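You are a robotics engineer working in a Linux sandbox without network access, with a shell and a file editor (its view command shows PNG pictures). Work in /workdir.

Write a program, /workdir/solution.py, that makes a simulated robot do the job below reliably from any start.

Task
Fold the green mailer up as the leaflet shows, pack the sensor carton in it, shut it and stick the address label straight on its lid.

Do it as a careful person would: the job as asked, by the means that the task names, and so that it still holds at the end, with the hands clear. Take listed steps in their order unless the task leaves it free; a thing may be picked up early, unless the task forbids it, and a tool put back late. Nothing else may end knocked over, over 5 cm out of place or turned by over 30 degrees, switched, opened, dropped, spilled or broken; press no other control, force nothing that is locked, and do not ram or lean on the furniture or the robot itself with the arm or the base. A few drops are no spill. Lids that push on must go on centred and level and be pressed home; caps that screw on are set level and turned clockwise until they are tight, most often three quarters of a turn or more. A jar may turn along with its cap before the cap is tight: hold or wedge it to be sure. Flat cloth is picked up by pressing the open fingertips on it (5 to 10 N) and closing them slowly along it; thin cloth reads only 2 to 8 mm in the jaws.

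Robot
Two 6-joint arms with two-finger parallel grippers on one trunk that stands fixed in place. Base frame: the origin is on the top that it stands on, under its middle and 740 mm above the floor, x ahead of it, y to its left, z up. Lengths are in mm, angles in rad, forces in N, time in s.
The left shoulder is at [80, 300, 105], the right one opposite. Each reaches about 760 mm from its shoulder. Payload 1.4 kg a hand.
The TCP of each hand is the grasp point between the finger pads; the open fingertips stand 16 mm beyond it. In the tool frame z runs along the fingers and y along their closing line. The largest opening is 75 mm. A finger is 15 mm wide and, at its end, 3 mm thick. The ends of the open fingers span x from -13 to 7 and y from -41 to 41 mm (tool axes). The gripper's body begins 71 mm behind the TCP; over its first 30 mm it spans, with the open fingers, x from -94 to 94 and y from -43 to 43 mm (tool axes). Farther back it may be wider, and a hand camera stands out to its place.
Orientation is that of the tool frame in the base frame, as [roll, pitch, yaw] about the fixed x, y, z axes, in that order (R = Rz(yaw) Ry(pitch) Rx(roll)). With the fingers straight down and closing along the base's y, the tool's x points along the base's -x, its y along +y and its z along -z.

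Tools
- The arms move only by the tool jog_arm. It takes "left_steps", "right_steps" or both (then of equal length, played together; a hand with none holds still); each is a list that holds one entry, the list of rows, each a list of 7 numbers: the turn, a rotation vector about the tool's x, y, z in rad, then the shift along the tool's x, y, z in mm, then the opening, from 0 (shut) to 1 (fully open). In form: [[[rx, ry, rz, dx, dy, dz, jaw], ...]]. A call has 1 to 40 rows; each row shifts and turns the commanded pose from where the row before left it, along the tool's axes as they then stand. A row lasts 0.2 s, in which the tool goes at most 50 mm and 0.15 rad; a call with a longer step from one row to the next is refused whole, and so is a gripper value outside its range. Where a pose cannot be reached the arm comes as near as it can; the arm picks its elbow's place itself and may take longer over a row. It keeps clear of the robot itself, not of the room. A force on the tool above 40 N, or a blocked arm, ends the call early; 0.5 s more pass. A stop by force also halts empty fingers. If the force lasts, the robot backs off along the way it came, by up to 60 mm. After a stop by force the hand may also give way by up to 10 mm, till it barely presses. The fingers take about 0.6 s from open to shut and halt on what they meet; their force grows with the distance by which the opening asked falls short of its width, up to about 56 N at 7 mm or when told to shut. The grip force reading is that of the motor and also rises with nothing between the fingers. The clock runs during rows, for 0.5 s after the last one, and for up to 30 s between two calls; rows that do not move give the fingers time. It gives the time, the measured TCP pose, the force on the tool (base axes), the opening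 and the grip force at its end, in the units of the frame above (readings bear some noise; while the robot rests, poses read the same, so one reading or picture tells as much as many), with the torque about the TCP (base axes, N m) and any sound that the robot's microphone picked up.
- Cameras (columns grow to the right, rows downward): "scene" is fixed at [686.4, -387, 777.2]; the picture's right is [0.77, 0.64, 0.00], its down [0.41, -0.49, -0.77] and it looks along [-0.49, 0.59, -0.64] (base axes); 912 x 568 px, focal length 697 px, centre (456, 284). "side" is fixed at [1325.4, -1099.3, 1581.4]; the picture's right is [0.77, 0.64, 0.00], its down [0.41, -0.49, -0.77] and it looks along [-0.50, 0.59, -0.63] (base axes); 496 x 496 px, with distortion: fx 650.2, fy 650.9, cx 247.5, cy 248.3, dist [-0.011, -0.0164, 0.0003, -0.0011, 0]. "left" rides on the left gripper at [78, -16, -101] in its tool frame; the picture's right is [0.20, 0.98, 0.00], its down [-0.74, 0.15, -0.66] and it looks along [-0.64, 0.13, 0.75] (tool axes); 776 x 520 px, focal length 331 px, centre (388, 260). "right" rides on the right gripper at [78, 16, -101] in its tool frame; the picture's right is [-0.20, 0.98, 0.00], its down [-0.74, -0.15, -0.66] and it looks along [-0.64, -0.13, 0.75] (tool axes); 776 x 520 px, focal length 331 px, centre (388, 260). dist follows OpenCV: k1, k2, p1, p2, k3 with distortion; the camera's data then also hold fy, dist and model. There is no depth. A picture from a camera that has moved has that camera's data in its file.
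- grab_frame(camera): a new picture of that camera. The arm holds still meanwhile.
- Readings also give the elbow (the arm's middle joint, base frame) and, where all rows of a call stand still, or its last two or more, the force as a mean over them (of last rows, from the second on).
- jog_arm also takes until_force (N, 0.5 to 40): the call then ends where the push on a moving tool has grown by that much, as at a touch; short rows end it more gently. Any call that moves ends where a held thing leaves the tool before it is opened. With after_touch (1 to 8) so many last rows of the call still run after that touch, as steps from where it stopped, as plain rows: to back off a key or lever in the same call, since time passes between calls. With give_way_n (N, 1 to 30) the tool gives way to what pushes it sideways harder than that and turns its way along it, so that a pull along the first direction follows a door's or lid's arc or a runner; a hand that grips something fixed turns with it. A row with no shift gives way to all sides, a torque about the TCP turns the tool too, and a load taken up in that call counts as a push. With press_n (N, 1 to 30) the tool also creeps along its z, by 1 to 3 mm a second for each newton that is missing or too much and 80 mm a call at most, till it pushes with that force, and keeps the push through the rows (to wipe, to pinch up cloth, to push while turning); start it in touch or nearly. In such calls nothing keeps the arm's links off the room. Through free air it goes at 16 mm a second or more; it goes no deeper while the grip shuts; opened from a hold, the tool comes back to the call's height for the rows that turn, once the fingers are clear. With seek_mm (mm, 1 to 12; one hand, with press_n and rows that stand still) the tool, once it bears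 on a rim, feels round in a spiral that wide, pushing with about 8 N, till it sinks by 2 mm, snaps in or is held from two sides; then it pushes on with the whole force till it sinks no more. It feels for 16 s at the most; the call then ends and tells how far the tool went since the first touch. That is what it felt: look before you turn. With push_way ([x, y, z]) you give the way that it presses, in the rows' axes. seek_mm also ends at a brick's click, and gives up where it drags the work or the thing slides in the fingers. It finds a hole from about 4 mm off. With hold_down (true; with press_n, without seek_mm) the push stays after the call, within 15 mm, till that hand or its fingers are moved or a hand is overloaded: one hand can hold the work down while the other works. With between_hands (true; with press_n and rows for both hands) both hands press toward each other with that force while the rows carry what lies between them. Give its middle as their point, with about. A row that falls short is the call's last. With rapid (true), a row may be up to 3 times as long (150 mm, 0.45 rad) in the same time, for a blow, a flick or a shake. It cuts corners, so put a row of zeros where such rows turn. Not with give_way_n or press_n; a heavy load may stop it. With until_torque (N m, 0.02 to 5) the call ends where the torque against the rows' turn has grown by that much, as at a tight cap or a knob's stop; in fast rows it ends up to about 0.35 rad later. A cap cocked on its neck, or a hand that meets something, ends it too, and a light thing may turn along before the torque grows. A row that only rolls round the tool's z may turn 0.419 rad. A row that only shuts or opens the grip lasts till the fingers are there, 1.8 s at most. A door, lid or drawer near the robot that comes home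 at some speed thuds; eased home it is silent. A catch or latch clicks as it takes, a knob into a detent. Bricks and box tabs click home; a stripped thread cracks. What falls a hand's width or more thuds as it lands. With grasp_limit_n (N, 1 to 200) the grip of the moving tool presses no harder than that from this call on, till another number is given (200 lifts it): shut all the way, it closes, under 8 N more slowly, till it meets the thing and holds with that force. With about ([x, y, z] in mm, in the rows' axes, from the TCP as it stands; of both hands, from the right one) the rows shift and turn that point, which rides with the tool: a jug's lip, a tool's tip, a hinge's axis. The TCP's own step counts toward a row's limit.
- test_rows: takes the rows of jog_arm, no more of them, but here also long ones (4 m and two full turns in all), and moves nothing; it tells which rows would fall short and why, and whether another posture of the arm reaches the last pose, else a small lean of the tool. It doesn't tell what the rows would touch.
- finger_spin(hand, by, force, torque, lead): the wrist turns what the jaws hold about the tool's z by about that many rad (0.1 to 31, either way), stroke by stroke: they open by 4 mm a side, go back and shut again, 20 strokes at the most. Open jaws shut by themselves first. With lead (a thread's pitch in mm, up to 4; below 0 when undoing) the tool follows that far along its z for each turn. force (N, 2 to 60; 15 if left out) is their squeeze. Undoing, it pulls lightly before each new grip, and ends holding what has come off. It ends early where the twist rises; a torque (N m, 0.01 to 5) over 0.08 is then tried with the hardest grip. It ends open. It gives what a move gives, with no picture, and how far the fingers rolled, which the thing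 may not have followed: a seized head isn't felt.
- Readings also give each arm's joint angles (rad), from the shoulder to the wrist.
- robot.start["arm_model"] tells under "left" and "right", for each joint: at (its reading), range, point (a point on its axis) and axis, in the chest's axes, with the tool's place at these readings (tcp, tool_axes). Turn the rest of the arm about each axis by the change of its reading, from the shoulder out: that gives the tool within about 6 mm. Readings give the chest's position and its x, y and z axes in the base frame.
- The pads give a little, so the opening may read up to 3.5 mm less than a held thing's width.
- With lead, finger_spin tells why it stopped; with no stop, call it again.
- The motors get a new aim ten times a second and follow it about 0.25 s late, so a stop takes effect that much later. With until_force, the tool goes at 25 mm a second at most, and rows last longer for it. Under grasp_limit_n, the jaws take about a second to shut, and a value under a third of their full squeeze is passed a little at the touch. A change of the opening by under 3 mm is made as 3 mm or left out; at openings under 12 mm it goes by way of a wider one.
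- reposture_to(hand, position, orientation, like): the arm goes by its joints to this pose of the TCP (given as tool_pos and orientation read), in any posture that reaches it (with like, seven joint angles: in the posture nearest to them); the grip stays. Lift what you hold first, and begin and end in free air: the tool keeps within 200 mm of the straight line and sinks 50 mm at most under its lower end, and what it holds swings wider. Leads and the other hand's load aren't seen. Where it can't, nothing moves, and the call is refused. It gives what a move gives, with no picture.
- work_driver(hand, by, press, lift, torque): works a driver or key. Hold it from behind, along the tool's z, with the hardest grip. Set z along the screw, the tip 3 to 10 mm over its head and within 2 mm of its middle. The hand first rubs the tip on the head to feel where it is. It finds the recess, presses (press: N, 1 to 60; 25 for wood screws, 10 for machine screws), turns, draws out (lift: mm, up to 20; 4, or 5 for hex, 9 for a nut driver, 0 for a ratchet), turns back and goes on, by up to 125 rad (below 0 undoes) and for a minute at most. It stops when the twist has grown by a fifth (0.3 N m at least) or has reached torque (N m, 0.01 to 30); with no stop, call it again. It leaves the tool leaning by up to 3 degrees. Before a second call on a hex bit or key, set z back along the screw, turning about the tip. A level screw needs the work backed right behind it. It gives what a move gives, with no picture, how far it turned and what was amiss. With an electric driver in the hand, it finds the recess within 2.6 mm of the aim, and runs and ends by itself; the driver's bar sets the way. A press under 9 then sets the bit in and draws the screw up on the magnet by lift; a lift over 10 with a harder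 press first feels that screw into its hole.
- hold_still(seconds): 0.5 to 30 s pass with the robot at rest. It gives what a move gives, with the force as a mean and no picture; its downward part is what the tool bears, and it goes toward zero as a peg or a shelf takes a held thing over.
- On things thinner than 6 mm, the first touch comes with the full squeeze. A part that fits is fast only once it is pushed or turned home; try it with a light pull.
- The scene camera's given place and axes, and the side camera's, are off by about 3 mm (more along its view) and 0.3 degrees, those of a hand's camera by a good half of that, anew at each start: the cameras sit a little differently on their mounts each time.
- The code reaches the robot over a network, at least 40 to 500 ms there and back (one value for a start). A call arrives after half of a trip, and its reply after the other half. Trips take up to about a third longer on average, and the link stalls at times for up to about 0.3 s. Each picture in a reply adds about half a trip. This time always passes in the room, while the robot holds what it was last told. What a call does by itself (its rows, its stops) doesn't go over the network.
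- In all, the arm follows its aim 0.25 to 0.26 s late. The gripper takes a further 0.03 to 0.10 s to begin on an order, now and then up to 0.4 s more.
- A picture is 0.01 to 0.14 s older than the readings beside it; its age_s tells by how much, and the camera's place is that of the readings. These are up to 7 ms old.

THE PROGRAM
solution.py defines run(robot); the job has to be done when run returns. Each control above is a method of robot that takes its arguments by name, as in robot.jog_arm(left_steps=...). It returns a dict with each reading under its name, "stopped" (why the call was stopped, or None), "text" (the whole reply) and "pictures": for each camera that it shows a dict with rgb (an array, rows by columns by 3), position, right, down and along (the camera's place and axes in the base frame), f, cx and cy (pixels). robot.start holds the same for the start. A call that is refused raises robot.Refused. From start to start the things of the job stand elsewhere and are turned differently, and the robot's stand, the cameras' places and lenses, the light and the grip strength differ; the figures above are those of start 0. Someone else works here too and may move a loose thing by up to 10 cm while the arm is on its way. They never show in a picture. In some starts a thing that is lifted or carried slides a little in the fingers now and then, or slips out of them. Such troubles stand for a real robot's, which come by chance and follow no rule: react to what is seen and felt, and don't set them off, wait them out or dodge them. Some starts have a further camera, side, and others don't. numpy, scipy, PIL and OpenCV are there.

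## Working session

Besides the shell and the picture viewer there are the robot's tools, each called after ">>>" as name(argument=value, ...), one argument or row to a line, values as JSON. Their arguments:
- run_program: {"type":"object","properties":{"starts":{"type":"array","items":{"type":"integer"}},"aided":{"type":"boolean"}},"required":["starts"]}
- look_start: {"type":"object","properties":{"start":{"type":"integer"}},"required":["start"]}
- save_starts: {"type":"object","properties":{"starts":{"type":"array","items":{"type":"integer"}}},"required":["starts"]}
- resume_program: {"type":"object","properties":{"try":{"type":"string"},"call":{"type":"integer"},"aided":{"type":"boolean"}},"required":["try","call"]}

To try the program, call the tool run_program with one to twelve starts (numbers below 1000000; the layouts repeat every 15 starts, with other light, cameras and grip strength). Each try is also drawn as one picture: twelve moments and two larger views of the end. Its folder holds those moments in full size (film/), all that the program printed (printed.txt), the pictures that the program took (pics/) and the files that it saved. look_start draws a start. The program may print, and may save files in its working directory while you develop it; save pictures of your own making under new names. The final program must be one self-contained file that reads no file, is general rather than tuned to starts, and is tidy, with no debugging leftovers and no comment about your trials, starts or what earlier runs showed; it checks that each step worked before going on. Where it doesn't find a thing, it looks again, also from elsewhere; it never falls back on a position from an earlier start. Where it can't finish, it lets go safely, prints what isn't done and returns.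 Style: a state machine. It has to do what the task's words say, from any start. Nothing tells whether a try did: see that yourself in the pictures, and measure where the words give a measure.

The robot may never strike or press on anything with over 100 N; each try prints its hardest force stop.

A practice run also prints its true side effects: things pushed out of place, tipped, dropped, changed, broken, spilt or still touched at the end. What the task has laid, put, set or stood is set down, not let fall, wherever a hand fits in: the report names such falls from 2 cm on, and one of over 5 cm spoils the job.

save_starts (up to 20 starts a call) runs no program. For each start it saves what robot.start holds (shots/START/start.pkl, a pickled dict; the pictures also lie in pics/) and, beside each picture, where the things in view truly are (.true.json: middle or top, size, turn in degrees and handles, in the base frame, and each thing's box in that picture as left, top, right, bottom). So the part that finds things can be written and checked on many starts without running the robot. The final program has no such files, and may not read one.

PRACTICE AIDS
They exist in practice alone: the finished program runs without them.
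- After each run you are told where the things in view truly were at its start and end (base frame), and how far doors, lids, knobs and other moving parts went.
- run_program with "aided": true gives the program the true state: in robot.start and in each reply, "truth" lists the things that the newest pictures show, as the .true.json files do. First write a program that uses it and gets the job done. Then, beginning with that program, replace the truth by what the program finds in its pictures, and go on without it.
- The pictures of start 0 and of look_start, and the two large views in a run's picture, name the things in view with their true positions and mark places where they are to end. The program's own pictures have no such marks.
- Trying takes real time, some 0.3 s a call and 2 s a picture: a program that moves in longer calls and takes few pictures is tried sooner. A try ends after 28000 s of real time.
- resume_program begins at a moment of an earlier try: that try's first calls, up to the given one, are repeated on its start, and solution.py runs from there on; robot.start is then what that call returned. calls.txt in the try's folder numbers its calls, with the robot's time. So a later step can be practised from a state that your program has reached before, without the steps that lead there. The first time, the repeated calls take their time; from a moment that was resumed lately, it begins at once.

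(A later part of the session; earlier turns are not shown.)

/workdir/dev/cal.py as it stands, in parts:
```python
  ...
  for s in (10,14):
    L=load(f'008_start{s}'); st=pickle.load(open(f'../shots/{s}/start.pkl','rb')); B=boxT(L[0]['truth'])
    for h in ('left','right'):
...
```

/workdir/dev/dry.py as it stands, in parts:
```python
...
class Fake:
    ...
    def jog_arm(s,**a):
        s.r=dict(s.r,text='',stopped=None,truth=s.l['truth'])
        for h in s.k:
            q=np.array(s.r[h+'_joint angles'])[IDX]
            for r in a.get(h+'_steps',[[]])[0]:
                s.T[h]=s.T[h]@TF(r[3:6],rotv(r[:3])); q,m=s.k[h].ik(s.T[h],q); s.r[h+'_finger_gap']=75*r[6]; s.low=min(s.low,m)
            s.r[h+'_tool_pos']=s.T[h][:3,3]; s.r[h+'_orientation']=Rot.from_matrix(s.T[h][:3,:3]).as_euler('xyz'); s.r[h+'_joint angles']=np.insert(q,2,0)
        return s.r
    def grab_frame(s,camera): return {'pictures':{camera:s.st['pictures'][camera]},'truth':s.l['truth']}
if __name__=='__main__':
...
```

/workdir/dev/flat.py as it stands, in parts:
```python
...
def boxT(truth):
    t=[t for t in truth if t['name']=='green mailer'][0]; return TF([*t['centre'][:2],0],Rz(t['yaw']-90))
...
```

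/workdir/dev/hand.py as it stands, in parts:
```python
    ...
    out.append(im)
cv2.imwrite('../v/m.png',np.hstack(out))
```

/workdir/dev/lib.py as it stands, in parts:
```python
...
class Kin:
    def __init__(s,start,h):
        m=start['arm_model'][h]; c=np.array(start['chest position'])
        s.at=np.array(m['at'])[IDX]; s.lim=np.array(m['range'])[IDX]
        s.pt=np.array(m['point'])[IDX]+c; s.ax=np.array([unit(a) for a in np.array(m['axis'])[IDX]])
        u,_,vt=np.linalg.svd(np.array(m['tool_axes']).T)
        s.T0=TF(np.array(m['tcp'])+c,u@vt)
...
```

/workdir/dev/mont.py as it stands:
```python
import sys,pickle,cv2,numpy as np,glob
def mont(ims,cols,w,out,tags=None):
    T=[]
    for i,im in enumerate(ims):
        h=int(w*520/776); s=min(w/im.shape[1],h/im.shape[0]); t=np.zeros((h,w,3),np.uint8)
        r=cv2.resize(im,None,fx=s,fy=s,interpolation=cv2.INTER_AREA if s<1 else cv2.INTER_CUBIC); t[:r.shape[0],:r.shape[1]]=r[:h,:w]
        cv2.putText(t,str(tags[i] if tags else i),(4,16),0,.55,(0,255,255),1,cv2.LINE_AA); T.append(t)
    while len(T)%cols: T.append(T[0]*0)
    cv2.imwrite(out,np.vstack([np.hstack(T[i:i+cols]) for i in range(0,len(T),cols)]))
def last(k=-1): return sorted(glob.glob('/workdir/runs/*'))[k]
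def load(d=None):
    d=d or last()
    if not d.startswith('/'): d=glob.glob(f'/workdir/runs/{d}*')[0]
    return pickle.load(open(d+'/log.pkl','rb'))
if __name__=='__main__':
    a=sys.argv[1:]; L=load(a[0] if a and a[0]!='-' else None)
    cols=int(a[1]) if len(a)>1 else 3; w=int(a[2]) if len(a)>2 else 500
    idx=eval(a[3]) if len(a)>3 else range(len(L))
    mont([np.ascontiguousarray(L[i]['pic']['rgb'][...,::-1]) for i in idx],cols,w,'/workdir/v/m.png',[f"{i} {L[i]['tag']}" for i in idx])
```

```bash
mkdir -p /workdir/src; cd /workdir/src; cat > a_geom.py <<'E'
import cv2
import numpy as np
from scipy.ndimage import map_coordinates
from scipy.spatial.transform import Rotation

LEFT, RIGHT = "left", "right"
HANDS = (LEFT, RIGHT)
X, Y, Z = np.eye(3)


# ---------------------------------------------------------------- geometry

def vec(*v):
    return np.array(v, float)


def unit(v):
    return np.asarray(v, float) / np.linalg.norm(v)


def sin(degrees):
    return np.sin(np.radians(degrees))


def cos(degrees):
    return np.cos(np.radians(degrees))


def rotv(v):
    return cv2.Rodrigues(np.asarray(v, float))[0]


def logv(R):
    return Rotation.from_matrix(R).as_rotvec()


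def rot(axis, degrees):
    return rotv(np.asarray(axis, float) * np.radians(degrees))


def frame(p=(0, 0, 0), R=np.eye(3)):
    T = np.eye(4)
    T[:3, :3], T[:3, 3] = R, p
    return T


def inv(T):
    return frame(-T[:3, :3].T @ T[:3, 3], T[:3, :3].T)


def apply(T, points):
    return np.asarray(points, float) @ T[:3, :3].T + T[:3, 3]


def turn_about(point, axis, degrees):
    R = rot(axis, degrees)
    return frame(point - R @ point, R)


def blend(A, B, t):
    R = A[:3, :3] @ rotv(t * logv(A[:3, :3].T @ B[:3, :3]))
    return frame(A[:3, 3] * (1 - t) + B[:3, 3] * t, R)


def orthonormal(M):
    u, _, vt = np.linalg.svd(M)
    return u @ vt


def attitude(along, camera_side):
    """Tool axes with the fingers pointing `along` and the camera toward `camera_side`."""
    z = unit(along)
    x = unit(camera_side - z * (z @ camera_side))
    return np.column_stack([x, np.cross(z, x), z])


def placed(point, R, tool_point):
    """The tool pose with axes R that puts `tool_point` (tool frame) at `point`."""
    return frame(np.asarray(point, float) - R @ np.asarray(tool_point, float), R)


def cuboid(xs, ys, zs):
    return np.array([(x, y, z) for x in xs for y in ys for z in zs], float)


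# ---------------------------------------------------------------- the arms

JOINTS = [0, 1, 3, 4, 5, 6]
SERVO_STIFFNESS = vec(80, 80, 80, 10, 10, 10)  # N m / rad
TIP = vec(-3, 0, 16)                           # middle of the fingertips, tool frame
BALL = np.array([unit(p) for p in cuboid((-1, 0, 1), (-1, 0, 1), (-1, 0, 1)) if p.any()])


class Arm:
    """Kinematics of one arm, in terms of its readings."""

    def __init__(self, start, hand):
        model, chest = start["arm_model"][hand], vec(*start["chest position"])
        self.home = np.array(model["at"])[JOINTS]
        self.limits = np.array(model["range"])[JOINTS]
        self.points = np.array(model["point"])[JOINTS] + chest
        self.axes = np.array([unit(a) for a in np.array(model["axis"])[JOINTS]])
        self.tool = frame(model["tcp"] + chest, orthonormal(np.array(model["tool_axes"]).T))
        self.camera_y = -18 if hand == LEFT else 18

    def chain(self, q):
        """The tool pose, and a point on and the direction of each joint's axis."""
        T, points, axes = np.eye(4), [], []
        for p, a, d in zip(self.points, self.axes, q - self.home):
            points.append(apply(T, p))
            axes.append(T[:3, :3] @ a)
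            R = rotv(a * d)
            T = T @ frame(p - R @ p, R)
        return T @ self.tool, np.array(points), np.array(axes)

    def pose(self, q):
        return self.chain(q)[0]

    def jacobian(self, q):
        T, points, axes = self.chain(q)
        return T, np.vstack([np.cross(axes, T[:3, 3] - points).T, axes.T])

    def solve(self, T, q=None):
        """Joint angles for pose T and their least distance from a stop (negative: no such pose)."""
        q = (self.home if q is None else q).copy()
        weight = vec(1, 1, 1, 200, 200, 200)
        for _ in range(40):
            now, J = self.jacobian(q)
            miss = np.r_[T[:3, 3] - now[:3, 3], logv(T[:3, :3] @ now[:3, :3].T)] * weight
            if np.abs(miss).max() < 0.02:
                break
            J = J * weight[:, None]
            step = np.linalg.solve(J.T @ J + 4 * np.eye(6), J.T @ miss)
            q = np.clip(q + step / max(1, np.abs(step).max() / 0.4), *(self.limits + (-0.5, 0.5)).T)
        margin = np.minimum(q - self.limits[:, 0], self.limits[:, 1] - q).min()
        return q, (margin if np.abs(miss).max() < 1 else -9.0)

    def weight_torques(self, q):
        """Rough torques (N m) that the arm's own weight puts on its joints."""
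        T, P, axes = self.chain(q)
        places = np.array([(P[1] + P[2]) / 2, (P[2] + P[3]) / 2, P[3], P[4], P[5], apply(T, (-44, 0, -90))])
        masses, borne_by = vec(1.4, 1.0, 0.4, 0.4, 0.4, 0.7), vec(1, 2, 3, 3, 4, 5)
        return np.array([(masses * (borne_by >= i)) @ np.cross(places - P[i], -9.8e-3 * Z) @ axes[i]
                         for i in range(6)])

    def hand_hulls(self, T, gap):
        """Point sets whose convex hulls cover the two fingers, the rail, the motor and the camera."""
        finger = np.array([(4, 0, 17), (-11, 0, 17), (4, 4, 17), (-11, 4, 17), (5, -2, -52), (5, 27, -42),
                           (-108, -2, -52), (-108, 36, -44)], float) + (0, gap / 2, 0)
        half = max(56, gap / 2 + 45)
        parts = [finger, finger * (1, -1, 1), cuboid((-100, 5), (-half, half), (-82, -50)),
                 cuboid((-76, -16), (-30, 30), (-215, -82)), cuboid((-16, 80), (-24, 24), (-124, -108)),
                 BALL * 22 + (86, self.camera_y, -111)]
        return [apply(T, part) for part in parts]

    def link_hulls(self, q):
        """Point sets whose convex hulls cover the foot and the links."""
        P = self.chain(q)[1]
        links = [(P[0] * (1, 1, 0) + 30 * Z, P[1], 52), (P[1], P[2], 48), (P[2], P[3], 68), (P[3], P[5], 48)]
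        return [np.vstack([a + BALL * r, b + BALL * r]) for a, b, r in links]


# ---------------------------------------------------------------- the mailer
# Mailer frame: origin on the table under the middle of the base, x toward the front wall, z up.
# Sides are named by the sign of y.

CARD = 3.0
HALF_DEPTH, HALF_WIDTH = 56.5, 88.0
WALL = 58.0
SIDES = (1, -1)


class Panel:
    """One stiff panel of the blank; it folds upward about its crease."""

    def __init__(self, parent, crease, outward, corners, cut):
        self.parent = parent
        self.crease = vec(*crease, CARD / 2)
        self.outward = vec(*outward, 0)
        self.axis = np.cross(self.outward, Z)
        self.corners = np.array(corners, float)
        middle = self.corners.mean(0)
        self.spots, self.normals = np.zeros((0, 3)), np.zeros((0, 3))
        for line in cut:
            line = np.array(line, float)
            for a, b in zip(line, line[1:]):
                count = int(np.linalg.norm(b - a) / 4)
                along = unit(b - a)
                normal = vec(along[1], -along[0], 0)
                normal *= np.sign(normal[:2] @ (a - middle))
                spots = a + (b - a) * ((np.arange(count) + 0.5) / max(count, 1))[:, None]
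                self.spots = np.vstack([self.spots, np.c_[spots, np.zeros(count)]])
                self.normals = np.vstack([self.normals, np.tile(normal, (count, 1))])
        hull = cv2.convexHull(self.corners.astype(np.float32))[:, 0].astype(float)
        edges = np.roll(hull, -1, 0) - hull
        inward = np.c_[-edges[:, 1], edges[:, 0]] / np.linalg.norm(edges, axis=1)[:, None]
        self.fence = inward, (inward * hull).sum(1)

    def depth_inside(self, xy):
        return (xy @ self.fence[0].T - self.fence[1]).min(-1)


def make_panels():
    def both(half):
        return half + [(u, -v) for u, v in half[::-1]]

    def each(*lines):
        return [[(u, s * v) for u, v in line] for line in lines for s in SIDES]

    tuck = [(-225, 73.3), (-258, 72.8), (-268, 70), (-274, 63.5), (-276.5, 55)]
    panels = {
        "base": Panel(None, (0, 0), (1, 0), both([(-56.5, 88), (56.5, 88)]),
                      each([(19, 85.3), (41, 85.3)], [(-19, 85.3), (-41, 85.3)])),
        "front": Panel("base", (56.5, 0), (1, 0), both([(56.5, 85), (114.5, 85)]),
                       each([(114.5, 12), (114.5, 84)])),
        "back": Panel("base", (-56.5, 0), (-1, 0), both([(-56.5, 85), (-115, 85)]), []),
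        "lid": Panel("back", (-115, 0), (-1, 0), both([(-115, 77), (-225, 77)]), []),
        "tuck": Panel("lid", (-225, 0), (-1, 0), both(tuck), [both(tuck)]),
    }
    for s in SIDES:
        def side(points):
            return [(u, s * v) for u, v in points]

        for wall, f in (("front", 1), ("back", -1)):
            ear = side([(f * u, v) for u, v in
                        [(112.5, 85), (111, 113), (97, 138), (63.5, 138), (60.5, 135), (60, 85)]])
            panels[wall + " ear", s] = Panel(wall, (0, s * 85), (0, s), ear, [ear])
        outer = side([(58, 88), (58, 146.4), (-58, 146.4), (-58, 88)])
        panels["outer", s] = Panel("base", (0, s * 88), (0, s), outer, [outer[:2], outer[2:]])
        panels["top", s] = Panel(("outer", s), (0, s * 146.4), (0, s),
                                 side([(54, 146.4), (54, 153), (-54, 153), (-54, 146.4)]), [])
        inner = side([(54, 153), (51.5, 209), (-51.5, 209), (-54, 153)])
        panels["inner", s] = Panel(("top", s), (0, s * 153), (0, s), inner,
                                   [side([(54, 153), (51.5, 209), (41, 209)]), side([(19, 209), (-19, 209)]),
                                    side([(-41, 209), (-51.5, 209), (-54, 153)])])
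        wing = side([(-218, 77), (-201, 127), (-164, 127), (-155, 121.5), (-143, 112.5), (-130, 100),
                     (-119, 85), (-117, 77)])
        panels["wing", s] = Panel("lid", (0, s * 77), (0, s), wing, [wing[:-1]])
    return panels


PANELS = make_panels()
CREASES = list(PANELS)[1:]


def panel_frames(base, angles):
    """For each panel the motion that takes it from the flat blank to where it is."""
    frames = {"base": base}
    for name in CREASES:
        panel = PANELS[name]
        frames[name] = frames[panel.parent] @ turn_about(panel.crease, panel.axis, angles[name])
    return frames


def panels_hit(frames, eye, points):
    """For each panel, how far along the rays from `eye` (1 = at `points`) it is met; inf for a miss."""
    hits = {}
    for name, T in frames.items():
        back = inv(T)
        start, ends = apply(back, eye), apply(back, points)
        face = CARD if start[2] > CARD / 2 else 0.0
        rays = ends - start
        t = (face - start[2]) / np.where(np.abs(rays[:, 2]) < 1e-9, 1e-9, rays[:, 2])
        inside = PANELS[name].depth_inside(start[:2] + rays[:, :2] * t[:, None]) > 0
        hits[name] = np.where(inside & (t > 0), t, np.inf)
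    return hits
E
cat > b_vision.py <<'E'
from a_geom import *


# ---------------------------------------------------------------- pictures

MAST = [np.vstack([BALL * 24, BALL * 24 + 900 * Z]), np.vstack([BALL * 52, BALL * 40 + 70 * Z])]


class View:
    """A picture with the readings that belong to it."""

    def __init__(self, camera, picture, readings):
        self.camera, self.readings, self.rgb = camera, readings, picture["rgb"]
        self.f, self.centre = picture["f"], vec(picture["cx"], picture["cy"]) - 0.5
        self.given = frame(picture["position"],
                           orthonormal(np.column_stack([picture[k] for k in ("right", "down", "along")])))
        self.pose = self.given
        self.smooth = cv2.GaussianBlur(self.rgb.astype(np.float32), (0, 0), 0.8)
        r, g, b = np.moveaxis(self.smooth, 2, 0)
        self.excess = np.minimum(g - r, 2.5 * (g - b) + 10)
        self.green = self.excess / (g + r + 20)
        self.hidden = np.zeros(self.green.shape, np.uint8)

    def project(self, points):
        local = apply(inv(self.pose), points)
        return self.centre + self.f * local[..., :2] / np.maximum(local[..., 2:], 1e-3)

    def rays(self, pixels):
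        flat = (np.asarray(pixels, float) - self.centre) / self.f
        return np.concatenate([flat, np.ones(flat.shape[:-1] + (1,))], -1) @ self.pose[:3, :3].T

    def on_level(self, pixels, height):
        rays = self.rays(pixels)
        return self.pose[:3, 3] + rays * ((height - self.pose[2, 3]) / rays[..., 2:])

    def inside(self, pixels, border=3):
        size = vec(*self.green.shape[::-1])
        return ((pixels > border) & (pixels < size - 1 - border)).all(-1)

    def sample(self, image, pixels):
        return map_coordinates(image, [pixels[..., 1], pixels[..., 0]], order=1, mode="nearest")

    def free(self, pixels):
        return self.inside(pixels) & (self.sample(self.hidden, pixels) == 0)

    def hide(self, hulls):
        """Mark what the given convex bodies cover."""
        self.hidden[:] = 0
        for hull in hulls:
            depth = apply(inv(self.pose), hull)[:, 2] - 12
            near, far = hull[depth <= 0], hull[depth > 0]
            if not len(far):
                continue
            share = (depth[depth > 0][:, None] / (depth[depth > 0][:, None] - depth[depth <= 0]))[..., None]
            cuts = (far[:, None] * (1 - share) + near * share).reshape(-1, 3)
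            pixels = np.clip(self.project(np.vstack([far, cuts])), -2e4, 2e4).astype(np.int32)
            cv2.fillConvexPoly(self.hidden, cv2.convexHull(pixels), 255)
        self.hidden = cv2.dilate(self.hidden, np.ones((7, 7), np.uint8))

    def from_above(self, xs, ys, height, image):
        """`image` laid out on a level plane (rows by x, columns by y), and where that is really seen."""
        grid = np.stack([*np.meshgrid(xs, ys, indexing="ij"), np.full((len(xs), len(ys)), height)], -1)
        pixels = self.project(grid).astype(np.float32)
        return cv2.remap(image, pixels[..., 0], pixels[..., 1], cv2.INTER_LINEAR), self.free(pixels)

    def green_ends(self, pixels, normals, reach):
        """How far along each normal the green ends, nearest first; nan where it doesn't within reach."""
        steps = np.arange(-np.ceil(reach.max()) - 4, np.ceil(reach.max()) + 4.1, 1.0)
        line = pixels[:, None] + normals[:, None] * steps[:, None]
        excess, green, free = self.sample(self.excess, line), self.sample(self.green, line), self.free(line)
        fall = excess[:, 1:-3] - excess[:, 3:-1]
        before, peak, after = fall[:, :-2], fall[:, 1:-1], fall[:, 2:]
        within = green[:, :-6]
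        beyond = np.minimum(np.minimum(green[:, 4:-2], green[:, 5:-1]), green[:, 6:])
        good = ((peak >= before) & (peak > after) & (peak > 0.2 * excess[:, :-6]) & (within > 0.05)
                & (beyond < 0.5 * within) & free[:, :-6] & free[:, 6:])
        where = steps[3:-3] + 0.5 * (before - after) / np.minimum(before - 2 * peak + after, -1e-6)
        distance = np.where(good & (np.abs(where) < reach[:, None]), np.abs(where), np.inf)
        nearest = distance.argmin(1)[:, None]
        return np.where(np.isfinite(distance.min(1)), np.take_along_axis(where, nearest, 1)[:, 0], np.nan)


def read_pose(readings, hand):
    return frame(readings[hand + "_tool_pos"],
                 Rotation.from_euler("xyz", readings[hand + "_orientation"]).as_matrix())


def read_joints(readings, hand):
    return np.array(readings[hand + "_joint angles"])[JOINTS]


class Tracker:
    """One Gaussian estimate of the arms' and cameras' errors and of the mailer's place and folds.

    Each picture updates it by fitting the cut edges of the mailer's panels to where the green ends.
    """

    def __init__(self, arms):
        self.arms, self.slots, mean, spread = arms, {}, [], []

        def add(name, sigmas, values=0.0):
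            self.slots[name] = slice(len(mean), len(mean) + len(sigmas))
            mean.extend(np.broadcast_to(values, len(sigmas)))
            spread.extend(sigmas)

        for hand in HANDS:
            add((hand, "zero"), [0.012, 0.012, 0.012, 0.04, 0.04, 0.04])
            add((hand, "flex"), [1e-6, 0.002, 0.002, 0.006, 0.006, 1e-6], [0, 0.001, 0.001, 0.012, 0.012, 0])
            add((hand, "stand"), [5, 5, 2.5])
            add((hand, "mount"), [1.0, 1.0, 1.3, 0.003, 0.003, 0.003])
        add(("scene", "mount"), [4, 4, 7, 0.007, 0.007, 0.007])
        add("jitter", [1e-3] * 6)
        add("base", [30, 30, 10])
        for name in CREASES:
            add(name, [0.2])
        self.x, self.P = np.array(mean, float), np.diag(np.square(spread))

    def __getitem__(self, name):
        return self.x[self.slots[name]]

    def reset(self, name, value, sigma):
        slot = self.slots[name]
        self.x[slot] = value
        self.P[slot, :] = self.P[:, slot] = 0
        self.P[slot, slot] = np.diag(np.broadcast_to(np.square(sigma), len(self[name])))

    def loosen(self, name, sigma):
        slot = self.slots[name]
        self.P[slot, slot] += np.diag(np.broadcast_to(np.square(sigma), len(self[name])))

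    def sigma(self, name):
        return np.sqrt(np.diag(self.P)[self.slots[name]])

    def angle(self, name):
        return self[name][0]

    def base(self):
        x, y, yaw = self["base"]
        return frame((x, y, 0), rot(Z, yaw))

    def frames(self):
        return panel_frames(self.base(), {name: self.angle(name) for name in CREASES})

    def joint_errors(self, hand, q):
        return self[hand, "zero"] + self[hand, "flex"] * self.arms[hand].weight_torques(q)

    def true_joints(self, readings, hand):
        q = self.arms[hand].solve(read_pose(readings, hand), read_joints(readings, hand))[0]
        return q + self.joint_errors(hand, q)

    def true_pose(self, readings, hand):
        return frame(self[hand, "stand"]) @ self.arms[hand].pose(self.true_joints(readings, hand))

    def joints_for(self, hand, T, near):
        """The joint readings at which the tool truly has pose T, and their margin to the stops."""
        arm = self.arms[hand]
        q, margin = arm.solve(frame(-self[hand, "stand"]) @ T, near)
        q = q - self.joint_errors(hand, q)
        if margin > -9:
            margin = np.minimum(q - arm.limits[:, 0], arm.limits[:, 1] - q).min()
        return q, margin

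    def locate(self, view):
        """Set the view's camera pose; give how it moves (shift, turn about the origin) with the state."""
        twists = np.zeros((6, len(self.x)))
        camera, pose = view.camera, view.given
        if camera in HANDS:
            q = self.true_joints(view.readings, camera)
            tool, points, axes = self.arms[camera].chain(q)
            pose = frame(self[camera, "stand"]) @ tool @ inv(read_pose(view.readings, camera)) @ pose
            joints = np.vstack([np.cross(points, axes).T, axes.T])
            twists[:, self.slots[camera, "zero"]] = joints
            twists[:, self.slots[camera, "flex"]] = joints * self.arms[camera].weight_torques(q)
            twists[:3, self.slots[camera, "stand"]] = np.eye(3)
        for name in ((camera, "mount"), "jitter"):
            pose = pose @ frame(self[name][:3], rotv(self[name][3:]))
            R = pose[:3, :3]
            twists[:, self.slots[name]] = np.block([[R, np.cross(pose[:3, 3], R.T).T], [np.zeros((3, 3)), R]])
        view.pose = pose
        return twists

    def hide_robot(self, view):
        hulls = list(MAST)
        for hand, arm in self.arms.items():
            q, stand = self.true_joints(view.readings, hand), self[hand, "stand"]
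            parts = arm.hand_hulls(arm.pose(q), view.readings[hand + "_finger_gap"])
            links = arm.link_hulls(q)
            if hand == view.camera:
                parts, links = parts[:3], links[:2]
            hulls += [part + stand for part in parts + links]
        view.hide(hulls)

    def edges(self, view, twists):
        """The cut edges that should show: pixels, outward normals, slopes by the state, panel names."""
        frames, eye = self.frames(), view.pose[:3, 3]
        spots, alongs, outs, beyonds, owners = [], [], [], [], []
        for i, (name, panel) in enumerate(PANELS.items()):
            T = frames[name]
            face = CARD if apply(inv(T), eye)[2] > CARD / 2 else 0.0
            spots.append(apply(T, panel.spots + face * Z))
            beyonds.append(apply(T, panel.spots + (CARD - face) * Z))
            outs.append(panel.normals @ T[:3, :3].T)
            alongs.append(np.cross(panel.normals, Z) @ T[:3, :3].T)
            owners.append(np.full(len(panel.spots), i))
        spots, alongs, outs, beyonds, owners = map(np.concatenate, (spots, alongs, outs, beyonds, owners))
        pixels = view.project(spots)
        tangents = view.project(spots + alongs * 0.1) - pixels
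        normals = tangents[:, ::-1] * (1, -1) / (np.linalg.norm(tangents, axis=1)[:, None] + 1e-9)
        spread = ((view.project(spots + outs * 0.1) - pixels) * normals).sum(1) * 10
        normals *= np.where(spread < 0, -1, 1)[:, None]
        cut_width = ((view.project(beyonds) - pixels) * normals).sum(1)
        local = apply(inv(view.pose), spots)
        keep = view.free(pixels) & (local[:, 2] > 25) & (np.abs(spread) > 0.15 * view.f / local[:, 2])
        for offset in (-3, 0, 2):
            hits = panels_hit(frames, eye, eye + view.rays(pixels + offset * normals) * local[:, 2:])
            others = np.array([np.where(owners == i, np.inf, t) for i, t in enumerate(hits.values())]).min(0)
            keep &= others > 1 - 1 / local[:, 2].clip(1)
        keep &= np.isinf(others) | (cut_width > 1.5) | (owners == 0)
        keep |= (owners == 0) & False
        spots, pixels, normals, local, owners = (a[keep] for a in (spots, pixels, normals, local, owners))
        pull = np.c_[normals, -(normals * local[:, :2]).sum(1) / local[:, 2]] * view.f / local[:, 2:]
        pull = pull @ view.pose[:3, :3].T
        wrench = np.c_[pull, np.cross(spots, pull)]
        slopes = -wrench @ twists

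        def turning(point, axis):
            return np.radians(wrench @ np.r_[np.cross(point, axis), axis])

        slopes[:, self.slots["base"]] = np.c_[pull[:, :2], turning(frames["base"][:3, 3], Z)]
        names = list(PANELS)
        for i, name in enumerate(names):
            while name != "base":
                T, panel = frames[name], PANELS[name]
                slopes[owners == i, self.slots[name].start] = turning(
                    apply(T, panel.crease), T[:3, :3] @ panel.axis)[owners == i]
                name = panel.parent
        return pixels, normals, slopes, owners

    def fit(self, view, prior):
        """Pull the state onto the edges in the view; give the information gained and the edges' misses."""
        stiffness = np.linalg.inv(self.P)
        for share in (1, 1, 0.7, 0.5, 0.35, 0.25, 0.15, 0.1, 0.05, 0, 0, 0):
            pixels, normals, slopes, owners = self.edges(view, self.locate(view))
            if not len(pixels):
                return stiffness, np.zeros(0), owners
            reach = np.clip(share * 2.5 * np.sqrt(((slopes @ self.P) * slopes).sum(1)), 0, 70) + 3.5
            misses = view.green_ends(pixels, normals, reach)
            found = np.isfinite(misses)
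            miss = np.nan_to_num(misses)
            weights = found / (1 + (miss / (reach / 3.5)) ** 2) / (1.5 ** 2 + (reach / 6) ** 2)
            information = stiffness + slopes.T @ (slopes * weights[:, None])
            self.x += np.linalg.solve(information, slopes.T @ (weights * miss) - stiffness @ (self.x - prior))
        return information, misses, owners

    def update(self, view, tries=1):
        """Take a view in. Gives, for each panel, how many edge spots matched and how many should have."""
        self.reset("jitter", 0, [0.5, 0.5, 0.5, 0.002, 0.002, 0.002] if view.camera in HANDS
                   else [0.3, 0.3, 0.3, 0.0003, 0.0003, 0.0003])
        prior, random, results = self.x.copy(), np.random.default_rng(0), []
        self.locate(view)
        self.hide_robot(view)
        for attempt in range(tries):
            self.x = prior + (attempt > 0) * np.linalg.cholesky(self.P) @ random.standard_normal(len(prior))
            information, misses, owners = self.fit(view, prior)
            matched = np.abs(np.nan_to_num(misses, nan=9)) < 1.8
            score = matched.sum() - 0.5 * (~matched).sum() - (self.x - prior) @ np.linalg.solve(self.P, self.x - prior)
            results.append((score, self.x, information, matched, owners))
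            if matched.size and matched.mean() > 0.9:
                break
        _, self.x, information, matched, owners = max(results, key=lambda result: result[0])
        if matched.sum() >= 20 and matched.mean() > 0.6:
            P = np.linalg.inv(information)
            self.P = (P + P.T) / 2
        else:
            self.x, matched = prior, matched & False
        self.locate(view)
        return {name: vec(matched[owners == i].sum(), (owners == i).sum()) for i, name in enumerate(PANELS)}

    def search_blank(self, view):
        """Find the flat blank anywhere on the table; give the share of it that is seen green."""
        self.locate(view)
        self.hide_robot(view)
        cell, half = 5.0, 60
        xs, ys = np.arange(-250, 800, cell), np.arange(-700, 900, cell)
        green, seen = view.from_above(xs, ys, CARD, view.green)
        evidence = np.where(seen, np.where(green > 0.06, 1, -0.6), 0).astype(np.float32)
        best = (-np.inf,)
        for yaw in range(0, 360, 3):
            shape = np.zeros((2 * half + 1, 2 * half + 1), np.float32)
            for panel in PANELS.values():
                corners = (panel.corners @ rot(Z, yaw)[:2, :2].T / cell + half)[:, ::-1]
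                cv2.fillConvexPoly(shape, np.round(corners * 16).astype(np.int32), 1, shift=4)
            scores = cv2.matchTemplate(evidence, shape, cv2.TM_CCORR) / shape.sum()
            i, j = np.unravel_index(scores.argmax(), scores.shape)
            best = max(best, (scores[i, j], xs[i + half], ys[j + half], (yaw + 180) % 360 - 180))
        self.reset("base", best[1:], [8, 8, 3])
        return best[0]
E
cat > ../dev/tv.py <<'E'
import sys; sys.path.insert(0,'/workdir/src')
from b_vision import *
import pickle,glob,json,time,cal
from mont import load,mont
np.set_printoptions(precision=1,suppress=True,linewidth=200)
def overlay(tr,v):
    im=np.ascontiguousarray(v.rgb[...,::-1]); im[v.hidden>0]=im[v.hidden>0]//2+(60,0,0)
    px,n,J,o=tr.edges(v,tr.locate(v))
    if len(px):
        e=v.green_ends(px,n,np.full(len(px),4.))
        for p,m in zip(px,e): cv2.circle(im,(int(p[0]*16),int(p[1]*16)),24,(0,255,255) if abs(m)<1.8 else (0,0,255),-1,shift=4)
    return im
if __name__=='__main__':
  if sys.argv[1]=='scene':
    ims=[]
    for s in range(15):
        st=pickle.load(open(f'../shots/{s}/start.pkl','rb')); tr=Tracker({h:Arm(st,h) for h in HANDS}); v=View('scene',st['pictures']['scene'],st)
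        t=json.load(open(glob.glob(f'../shots/{s}/pics/*scene*.true.json')[0])); t=t if isinstance(t,list) else t['things']; B=cal.boxT(t)
        t0=time.time(); sc=tr.search_blank(v); a=tr['base'].copy(); t1=time.time(); m=sum(tr.update(v,3).values()); tru=np.r_[B[:2,3],np.degrees(np.arctan2(B[1,0],B[0,0]))]
        print(s,round(sc,2),a-tru,tr['base']-tru,m,round(t1-t0,2),round(time.time()-t1,2)); ims.append(overlay(tr,v))
    mont(ims[:6],3,600,'../v/m.png')
  else:
    L=load(sys.argv[1]); s=int(glob.glob(f'../runs/{sys.argv[1]}*')[0].split('start')[1]); st=pickle.load(open(f'../shots/{s}/start.pkl','rb'))
    tr=Tracker({h:Arm(st,h) for h in HANDS}); v=View('scene',st['pictures']['scene'],st); tr.search_blank(v); tr.update(v,3); ims=[]
    for i,l in enumerate(L):
        v=View(l['cam'],l['pic'],l['r']); tr.reset('jitter',0,1e-3); h=l['cam']
        if h not in HANDS: continue
        T0=tr.base(); C0=tr.true_pose(l['r'],h); m=sum(tr.update(v,4).values()); tr.locate(v); Cj=v.pose; j=tr['jitter'].copy(); tr.reset('jitter',0,1e-3); tr.locate(v)
        e=apply(inv(tr.base())@Cj@inv(v.pose)@tr.true_pose(l['r'],h),TIP)-apply(inv(T0)@C0,TIP); tr.reset('jitter',j,1e-3)
        print(i,h[0],m,e,end=' | '); ims.append(overlay(tr,v))
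    print()
    for h in HANDS: print(np.degrees(tr[h,'zero']),tr[h,'flex']*1000,tr[h,'stand'],tr[h,'mount']*[1,1,1,57,57,57])
    mont(ims[:12],3,560,'../v/m.png')
E
cd ../dev; python3 tv.py scene; python3 tv.py 008_start10;python3 tv.py 009; python3 tv.py 008_start14
```

```text
0 0.89 [ 3.5 -3.3 -0.8] [ 3.2 -2.8  0. ] [326. 348.] 0.25 0.15
1 0.67 [-9.2 -6.7 -1.4] [-7.  -1.8 -0.3] [264. 283.] 0.27 0.19
2 0.76 [-5.4 -3.5 -0.2] [-4.1 -3.  -0.2] [237. 255.] 0.26 0.18
3 0.73 [ 1.4 -6.1 -0.6] [ 0.3 -5.4  0.2] [281. 295.] 0.27 0.18
4 0.71 [ 7.   0.6 -1. ] [4.5 2.2 0.3] [255. 273.] 0.27 0.2
5 0.8 [ 5.1 -5.1  3. ] [ 2.3 -0.9  0.3] [255. 271.] 0.23 0.19
6 0.55 [0.9 5.3 0.9] [0.2 3.2 0.3] [234. 242.] 0.26 0.18
7 0.74 [ 6.4 -0.5  0. ] [ 4.1 -0.5  0.3] [232. 255.] 0.26 0.19
8 0.82 [-1.7  4.6 -0.3] [-0.8  3.3 -0.1] [299. 311.] 0.25 0.19
9 0.88 [ 2.7 -2.2 -0.2] [ 3.1  0.8 -0.2] [281. 297.] 0.25 0.19
10 0.83 [ 3.2 -7.5 -0.4] [ 1.  -5.   0.3] [284. 297.] 0.27 0.17
11 0.74 [4.4 2.2 0.2] [ 5.   4.  -0.1] [255. 269.] 0.27 0.18
12 0.87 [  8.2 -10.7  -1. ] [ 3.8 -4.2 -0.1] [316. 331.] 0.26 0.22
13 0.67 [ 3.   2.3 -1.6] [ 1.3  0.7 -0.1] [216. 228.] 0.28 0.16
14 0.79 [-0.6  2.  -1.1] [ 0.7  0.4 -0.1] [284. 300.] 0.27 0.2
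1 l [108. 151.] [14.1 -1.9 -2.9] | 2 l [135. 202.] [-13.   -1.8   8.7] | 3 l [ 96. 121.] [-1.4  0.6 -0.7] | 4 l [130. 178.] [-0.7 -3.2  1.8] | 5 l [149. 195.] [-1.5 -0.2  0.5] | 6 l [149. 185.] [-0.1 -0.6  1.2] | 7 l [109. 156.] [-1.6 -0.7 -0.5] | 8 l [131. 143.] [ 1.3  0.1 -0.3] | 9 l [133. 163.] [-1.   0.   0.4] | 10 l [109. 141.] [-0.2 -0.7  0.7] | 11 l [128. 138.] [-0.1 -1.3 -0. ] | 12 l [137. 148.] [ 0.9 -0.   0. ] | 13 l [136. 172.] [ 0.  -1.1  0.1] | 14 l [155. 197.] [-0.2  0.2  0.2] | 15 l [141. 166.] [ 0.  -0.7 -0.1] | 16 l [163. 201.] [ 0.2 -0.4  0.1] | 17 l [158. 194.] [ 0.8 -0.2  0.1] | 18 l [122. 138.] [ 1.3 -0.1  0.2] | 19 l [149. 189.] [ 0.2 -0.5  0.3] | 20 l [110. 126.] [-0.2  0.3 -0. ] | 21 l [139. 186.] [0.6 0.2 0.4] | 22 l [144. 168.] [-0.2  0.6 -0.1] | 23 r [178. 218.] [3.4 0.4 7.8] | 24 r [170. 194.] [-1.8 -0.3 -0.7] | 25 r [293. 322.] [ 1.  -1.1 -0.4] | 26 r [168. 211.] [ 0.  -0.2 -0. ] | 27 r [188. 206.] [-0.3  0.3  0.4] | 28 r [224. 265.] [ 1.5  0.6 -0.5] | 29 r [240. 283.] [ 0.3  0.3 -0.5] | 30 r [226. 263.] [-0.1 -0.1 -0.5] | 31 r [214. 250.] [ 1.2 -0.7 -0.4] | 32 r [167. 218.] [-0.9 -0.3 -0.1] | 33 r [175. 193.] [-0.4 -0.1  0.1] | 34 r [152. 188.] [-0.2  0.1  0.3] | 35 r [159. 188.] [ 0.9 -0.3  0.1] | 36 r [232. 259.] [-1.  -0.3 -0.3] | 37 r [175. 225.] [-1.1  0.4 -0.1] | 38 r [241. 296.] [-1.   0.4 -0. ] | 39 r [229. 265.] [0.6 0.  0. ] | 40 r [133. 159.] [-0.9  0.3  0.2] | 41 r [210. 240.] [-0.1 -0.2 -0.1] | 42 r [261. 301.] [-0.5 -0.1 -0.1] | 43 r [161. 191.] [ 0.5 -0.   0.2] | 44 r [193. 223.] [-1.2  0.3  0. ] | 
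[-0.4 -0.7 -0.5  2.1 -1.2  0.9] [ 0.   0.9  1.   6.4 18.1  0. ] [ 5.1 -0.4 -2.5] [-1.4 -0.3  0.1 -0.2 -0.1  0.1]
[ 0.7 -0.5  0.3  0.4  2.1  2.8] [ 0.   0.7  0.5  5.6  8.3 -0. ] [ 0.9 -1.7  0.9] [0.7 1.2 0.1 0.1 0.  0. ]
1 l [153. 207.] [3.3 1.9 1. ] | 2 l [165. 218.] [-0.6 -1.   0.1] | 3 l [168. 219.] [-0.  -0.6  0.3] | 4 l [161. 182.] [ 0.1 -0.2  0.1] | 5 l [134. 142.] [ 0.2 -0.2 -0.3] | 6 l [121. 127.] [ 0.3 -0.2 -0.1] | 7 l [110. 113.] [ 0.5  0.  -0.4] | 8 l [121. 126.] [0.1 0.6 0.4] | 9 l [128. 134.] [0.2 0.5 0.1] | 10 l [161. 174.] [-0.   0.2 -0. ] | 11 l [174. 211.] [ 0.3  0.4 -0.1] | 12 l [167. 221.] [0.2 0.5 0.2] | 13 l [152. 208.] [-0.2  0.7 -0.1] | 14 r [149. 192.] [-8.5  9.9  5.8] | 15 l [118. 121.] [-0.2  1.1  0.1] | 16 l [90. 94.] [ 0.4  0.5 -0.3] | 17 l [ 96. 105.] [ 0.2  0.3 -0.5] | 18 l [140. 161.] [-0.8  0.   0.5] | 
[-0.2  0.5 -0.3  0.1  0.4  2.5] [ 0.  -0.4 -0.1 11.1 12.2  0. ] [ 1.6  0.9 -0.6] [ 0.2 -0.2  0.  -0.2  0.  -0. ]
[ 0.6 -0.1 -0.1 -1.8  0.5 -0.3] [ 0.   0.6  0.6 11.4 12.   0. ] [-3.8  1.1 -0.1] [ 0.2 -0.  -0.  -0.   0.  -0. ]
1 l [  0. 119.] [ 0.  0. -0.] | 2 l [  0. 169.] [-0.  0.  0.] | 3 l [123. 169.] [2.6 7.  4.6] | 4 l [115. 167.] [1.9 0.9 0.6] | 5 l [  0. 190.] [-0.  0.  0.] | 6 l [150. 200.] [-0.3  0.  -1.5] | 7 l [126. 190.] [0.9 0.5 0.7] | 8 l [  0. 151.] [-0.  0.  0.] | 9 l [  0. 182.] [-0.  0.  0.] | 10 l [118. 161.] [ 0.6 -0.1  0.5] | 11 l [  0. 148.] [-0. -0. -0.] | 12 l [149. 190.] [-0.4  0.1  1.2] | 13 l [  0. 201.] [ 0.  0. -0.] | 14 l [  0. 183.] [-0.  0. -0.] | 15 l [143. 192.] [-0.7  0.  -0.6] | 16 l [115. 164.] [-0.2  0.4 -0.3] | 17 l [120. 146.] [-0.3 -0.4 -0.2] | 18 l [123. 200.] [-0.   0.3  0.7] | 19 l [124. 183.] [0.1 0.3 0.7] | 20 l [110. 160.] [1.7 0.4 0.4] | 21 l [122. 168.] [-0.6  0.  -0.1] | 22 l [130. 203.] [ 0.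  -0.4  0.3] | 23 r [143. 173.] [-13.    4.9  12. ] | 24 r [238. 266.] [-3.  -1.6 -0.2] | 25 r [178. 226.] [-0.8 -1.3 -0.7] | 26 r [243. 295.] [-0.1 -0.   2.7] | 27 r [121. 147.] [0.9 0.7 0.5] | 28 r [156. 195.] [-0.7 -0.2  0.2] | 29 r [187. 252.] [1.6 0.4 0.2] | 30 r [217. 271.] [0.3 0.3 0.1] | 31 r [196. 216.] [ 1.9 -0.3 -0.5] | 32 r [145. 175.] [ 0.2 -0.3 -0.2] | 33 r [186. 226.] [-0.2 -0.3  0.5] | 34 r [186. 211.] [1.1 0.4 0.5] | 35 r [124. 151.] [-0.6  0.3  0.5] | 36 r [111. 143.] [0.5 0.1 0.2] | 37 r [192. 261.] [-0.2  0.1  0.5] | 38 r [137. 174.] [ 1.4 -0.4  0.4] | 39 r [141. 156.] [-1.1  0.3 -0. ] | 40 r [235. 268.] [-0.3  0.2  0.3] | 41 r [227. 269.] [-0.1  0.4  0.5] | 42 r [142. 168.] [-0.2  0.6 -0.1] | 43 r [153. 198.] [-0.6 -0.3 -0.1] | 44 r [165. 207.] [ 0.8 -0.1  0.4] | 
[-0.1 -0.5  0.2  1.7  0.7 -2. ] [ 0.   1.1 -0.6 10.9  5.4 -0. ] [ 6.2 -1.2 -0.7] [-0.7 -0.  -1.7 -0.2 -0.1 -0. ]
[ 0.1 -0.7  0.2 -2.6 -0.4 -1.5] [0.  0.8 0.9 4.6 7.6 0. ] [-8.5 -0.4  1. ] [ 1.1  0.7  2.6  0.1  0.1 -0. ]
```

View /workdir/v/m.png

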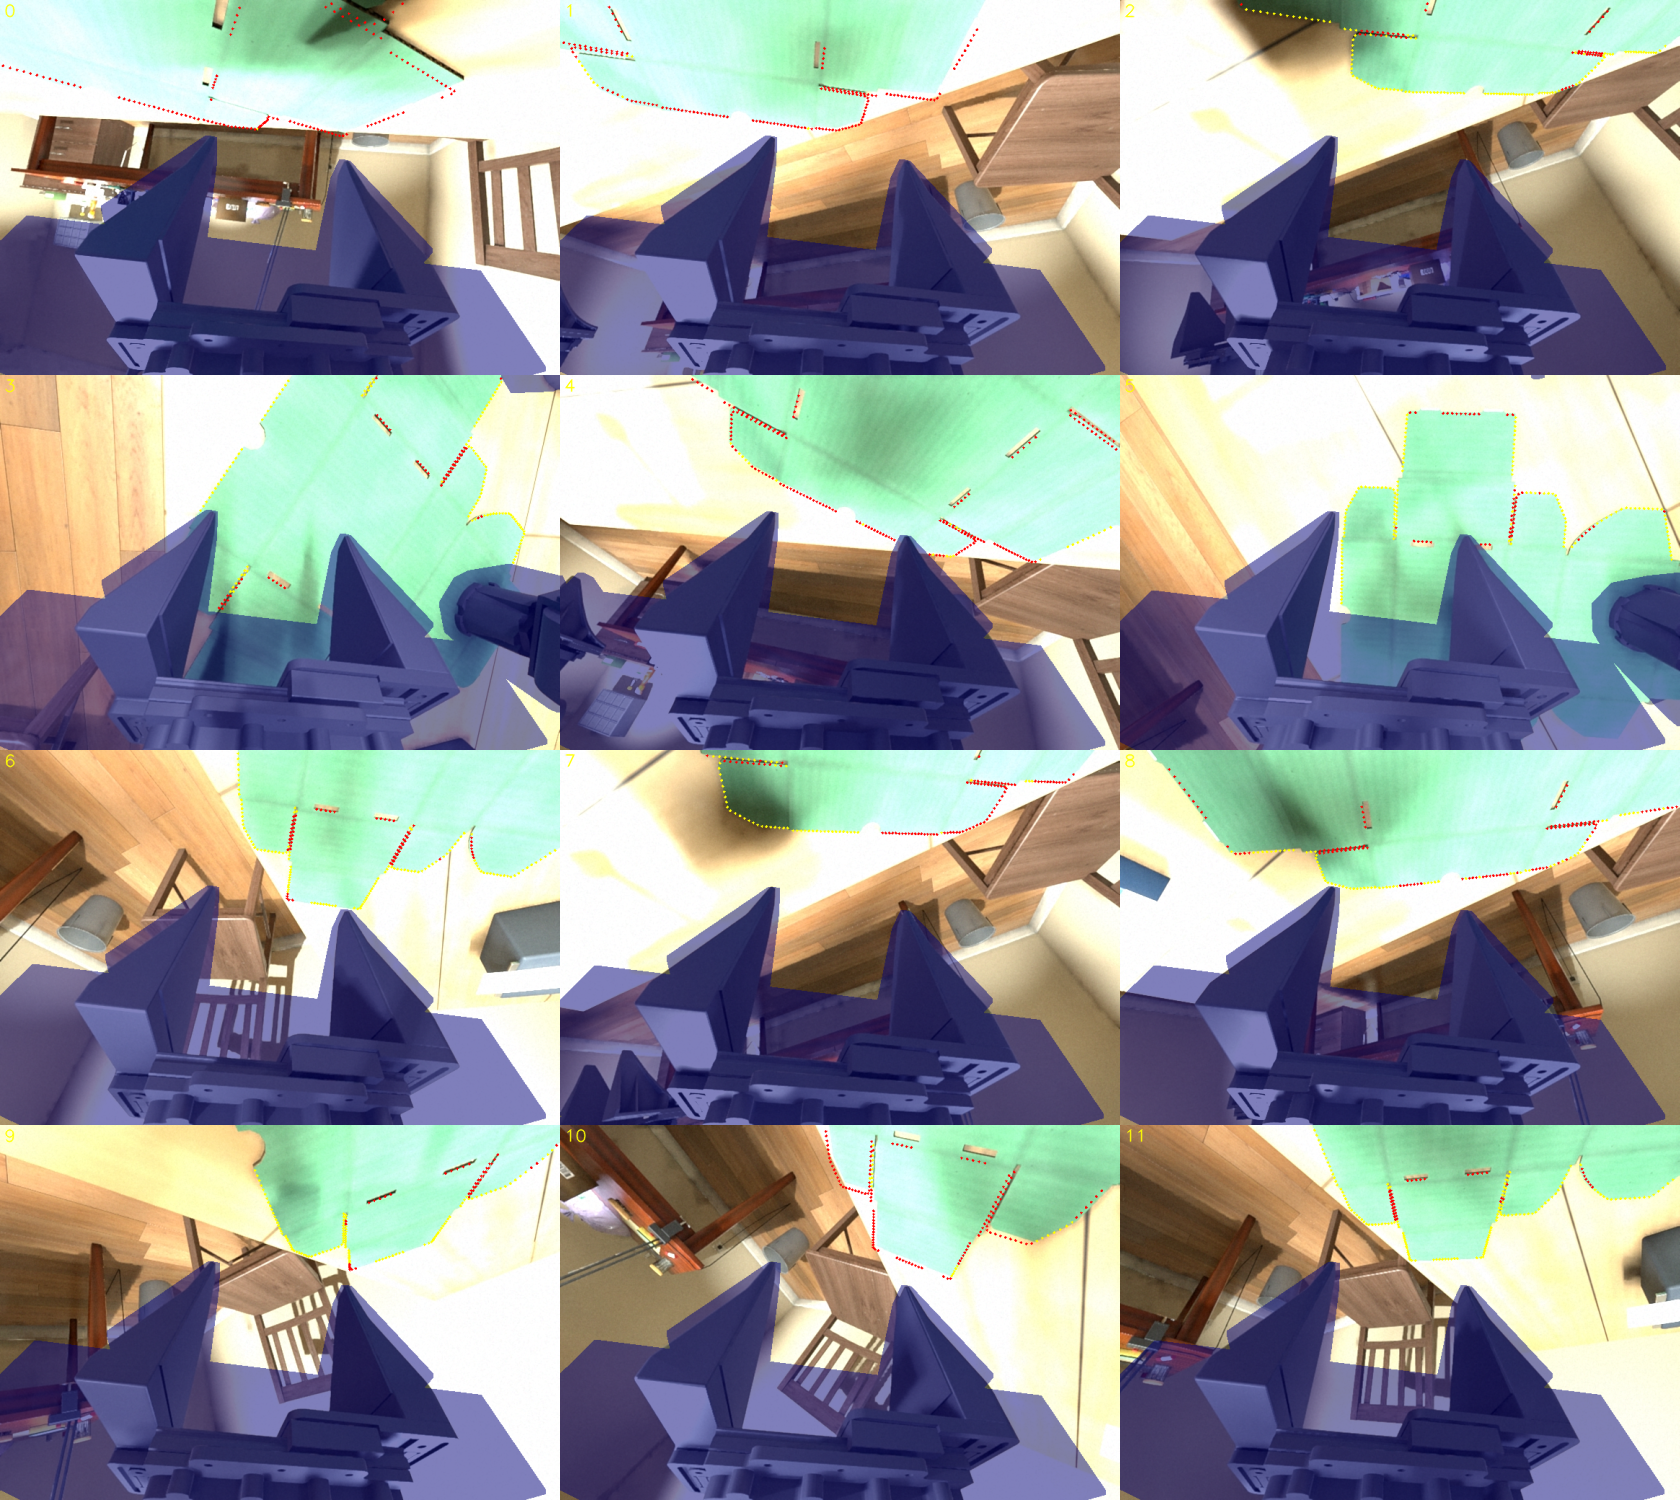

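```bash
cd /workdir/src; python3 - <<'E'
s=open('b_vision.py').read()
s=s.replace("np.minimum(g - r, 2.5 * (g - b) + 10)","np.minimum(g - r, 4 * (g - b) + 0.4 * g)")
a=s.index("        for offset in (-3, 0, 2):"); b=s.index("        spots, pixels, normals, local, owners = (a[keep]")
s=s[:a]+'''        for offset in (-3, 0, 5, 2):
            hits = panels_hit(frames, eye, eye + view.rays(pixels + offset * normals) * local[:, 2:])
            others = np.array([np.where(owners == i, np.inf, t) for i, t in enumerate(hits.values())]).min(0)
            keep &= others > 1 + (4 if offset > 0 else -1) / local[:, 2].clip(1)
        keep &= np.isinf(others) | (cut_width > 1.5)
        self.dbg = keep, spread
'''+s[b:]
open('b_vision.py','w').write(s)
s=open('a_geom.py').read()
s=s.replace('''                      each([(19, 85.3), (41, 85.3)], [(-19, 85.3), (-41, 85.3)])),''','''                      each([(19, 80.8), (41, 80.8)], [(-19, 80.8), (-41, 80.8)])),''')
open('a_geom.py','w').write(s)
E
cd ../dev; cat > tv2.py <<'E'
from tv import *
names=[n for n,p in PANELS.items() for _ in p.spots]; S=np.vstack([p.spots for p in PANELS.values()]); acc=[[] for _ in names]
for run,s in (('008_start10',10),('009',8),('003',12),('008_start14',14)):
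    L=load(run)[:45 if s!=12 else 11]; st=pickle.load(open(f'../shots/{s}/start.pkl','rb'))
    tr=Tracker({h:Arm(st,h) for h in HANDS}); v=View('scene',st['pictures']['scene'],st); tr.search_blank(v); tr.update(v,3); fr=[]
    for i,l in enumerate(L):
        if l['cam'] not in HANDS: continue
        v=View(l['cam'],l['pic'],l['r']); m=sum(tr.update(v,4).values()); fr.append(m[0]/m[1])
        px,n,J,o=tr.edges(v,tr.locate(v)); k,sp=tr.dbg; e=v.green_ends(px,n,np.full(len(px),4.))
        for j,ee,ss in zip(np.nonzero(k)[0],e,np.abs(sp[k])):
            if ss>1 and m[0]>0 and np.isfinite(ee): acc[j].append(ee/ss)
    print(run,np.round(np.sort(fr)[[0,1,len(fr)//2]],2).tolist())
D={}
for n,p,a in zip(names,S,acc):
    D.setdefault((n if isinstance(n,str) else n[0].split()[-1]),{}).setdefault((round(abs(p[0])),round(abs(p[1]))),[]).extend(a)
for n,d in D.items(): print(n,' '.join(f"{k[0]},{k[1]}:{np.median(a):.1f}" for k,a in list(d.items())[::2] if len(a)>3))
E
python3 tv2.py
```

```text
008_start10 [0.84, 0.85, 0.94]
009 [0.9, 0.91, 0.96]
003 [0.79, 0.87, 0.93]
008_start14 [0.0, 0.78, 0.93]
base 21,81:-0.8 30,81:-0.8 39,81:-0.7
front 114,14:0.0 114,22:0.1 114,30:0.1 114,38:0.1 114,46:0.1 114,54:0.1 114,62:0.1 114,70:0.1 114,78:0.0
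tuck 227,73:-0.2 235,73:-0.0 244,73:0.2 252,73:0.3 260,72:-0.2 270,68:-1.3
ear 112,87:0.3 112,95:0.1 112,103:0.0 111,111:-0.1 108,118:-0.1 104,126:-0.1 100,133:-0.1 95,138:-0.0 87,138:0.0 78,138:0.0 70,138:0.0 62,136:-0.4 60,129:0.3 60,120:0.3 60,112:0.2 60,104:0.1 60,95:0.1 60,87:-0.0
outer 58,90:-0.9 58,98:0.1 58,107:0.2 58,115:0.2 58,123:0.2 58,132:0.2 58,140:0.2
inner 54,155:-0.1 54,163:-0.1 53,171:-0.1 53,179:-0.2 52,187:-0.2 52,195:-0.3 52,203:-0.4 49,209:0.7 17,209:0.6 8,209:0.5 0,209:0.6
wing 217,79:0.6 215,87:0.3 212,94:0.3 210,102:0.4 207,110:0.3 204,117:0.1 202,125:0.2 195,127:-0.3 187,127:-0.3 178,127:-0.3 170,127:-0.3 162,126:-0.4 153,120:0.1 145,114:0.6 138,108:1.4 132,102:1.6 126,94:1.7 120,87:0.5
```

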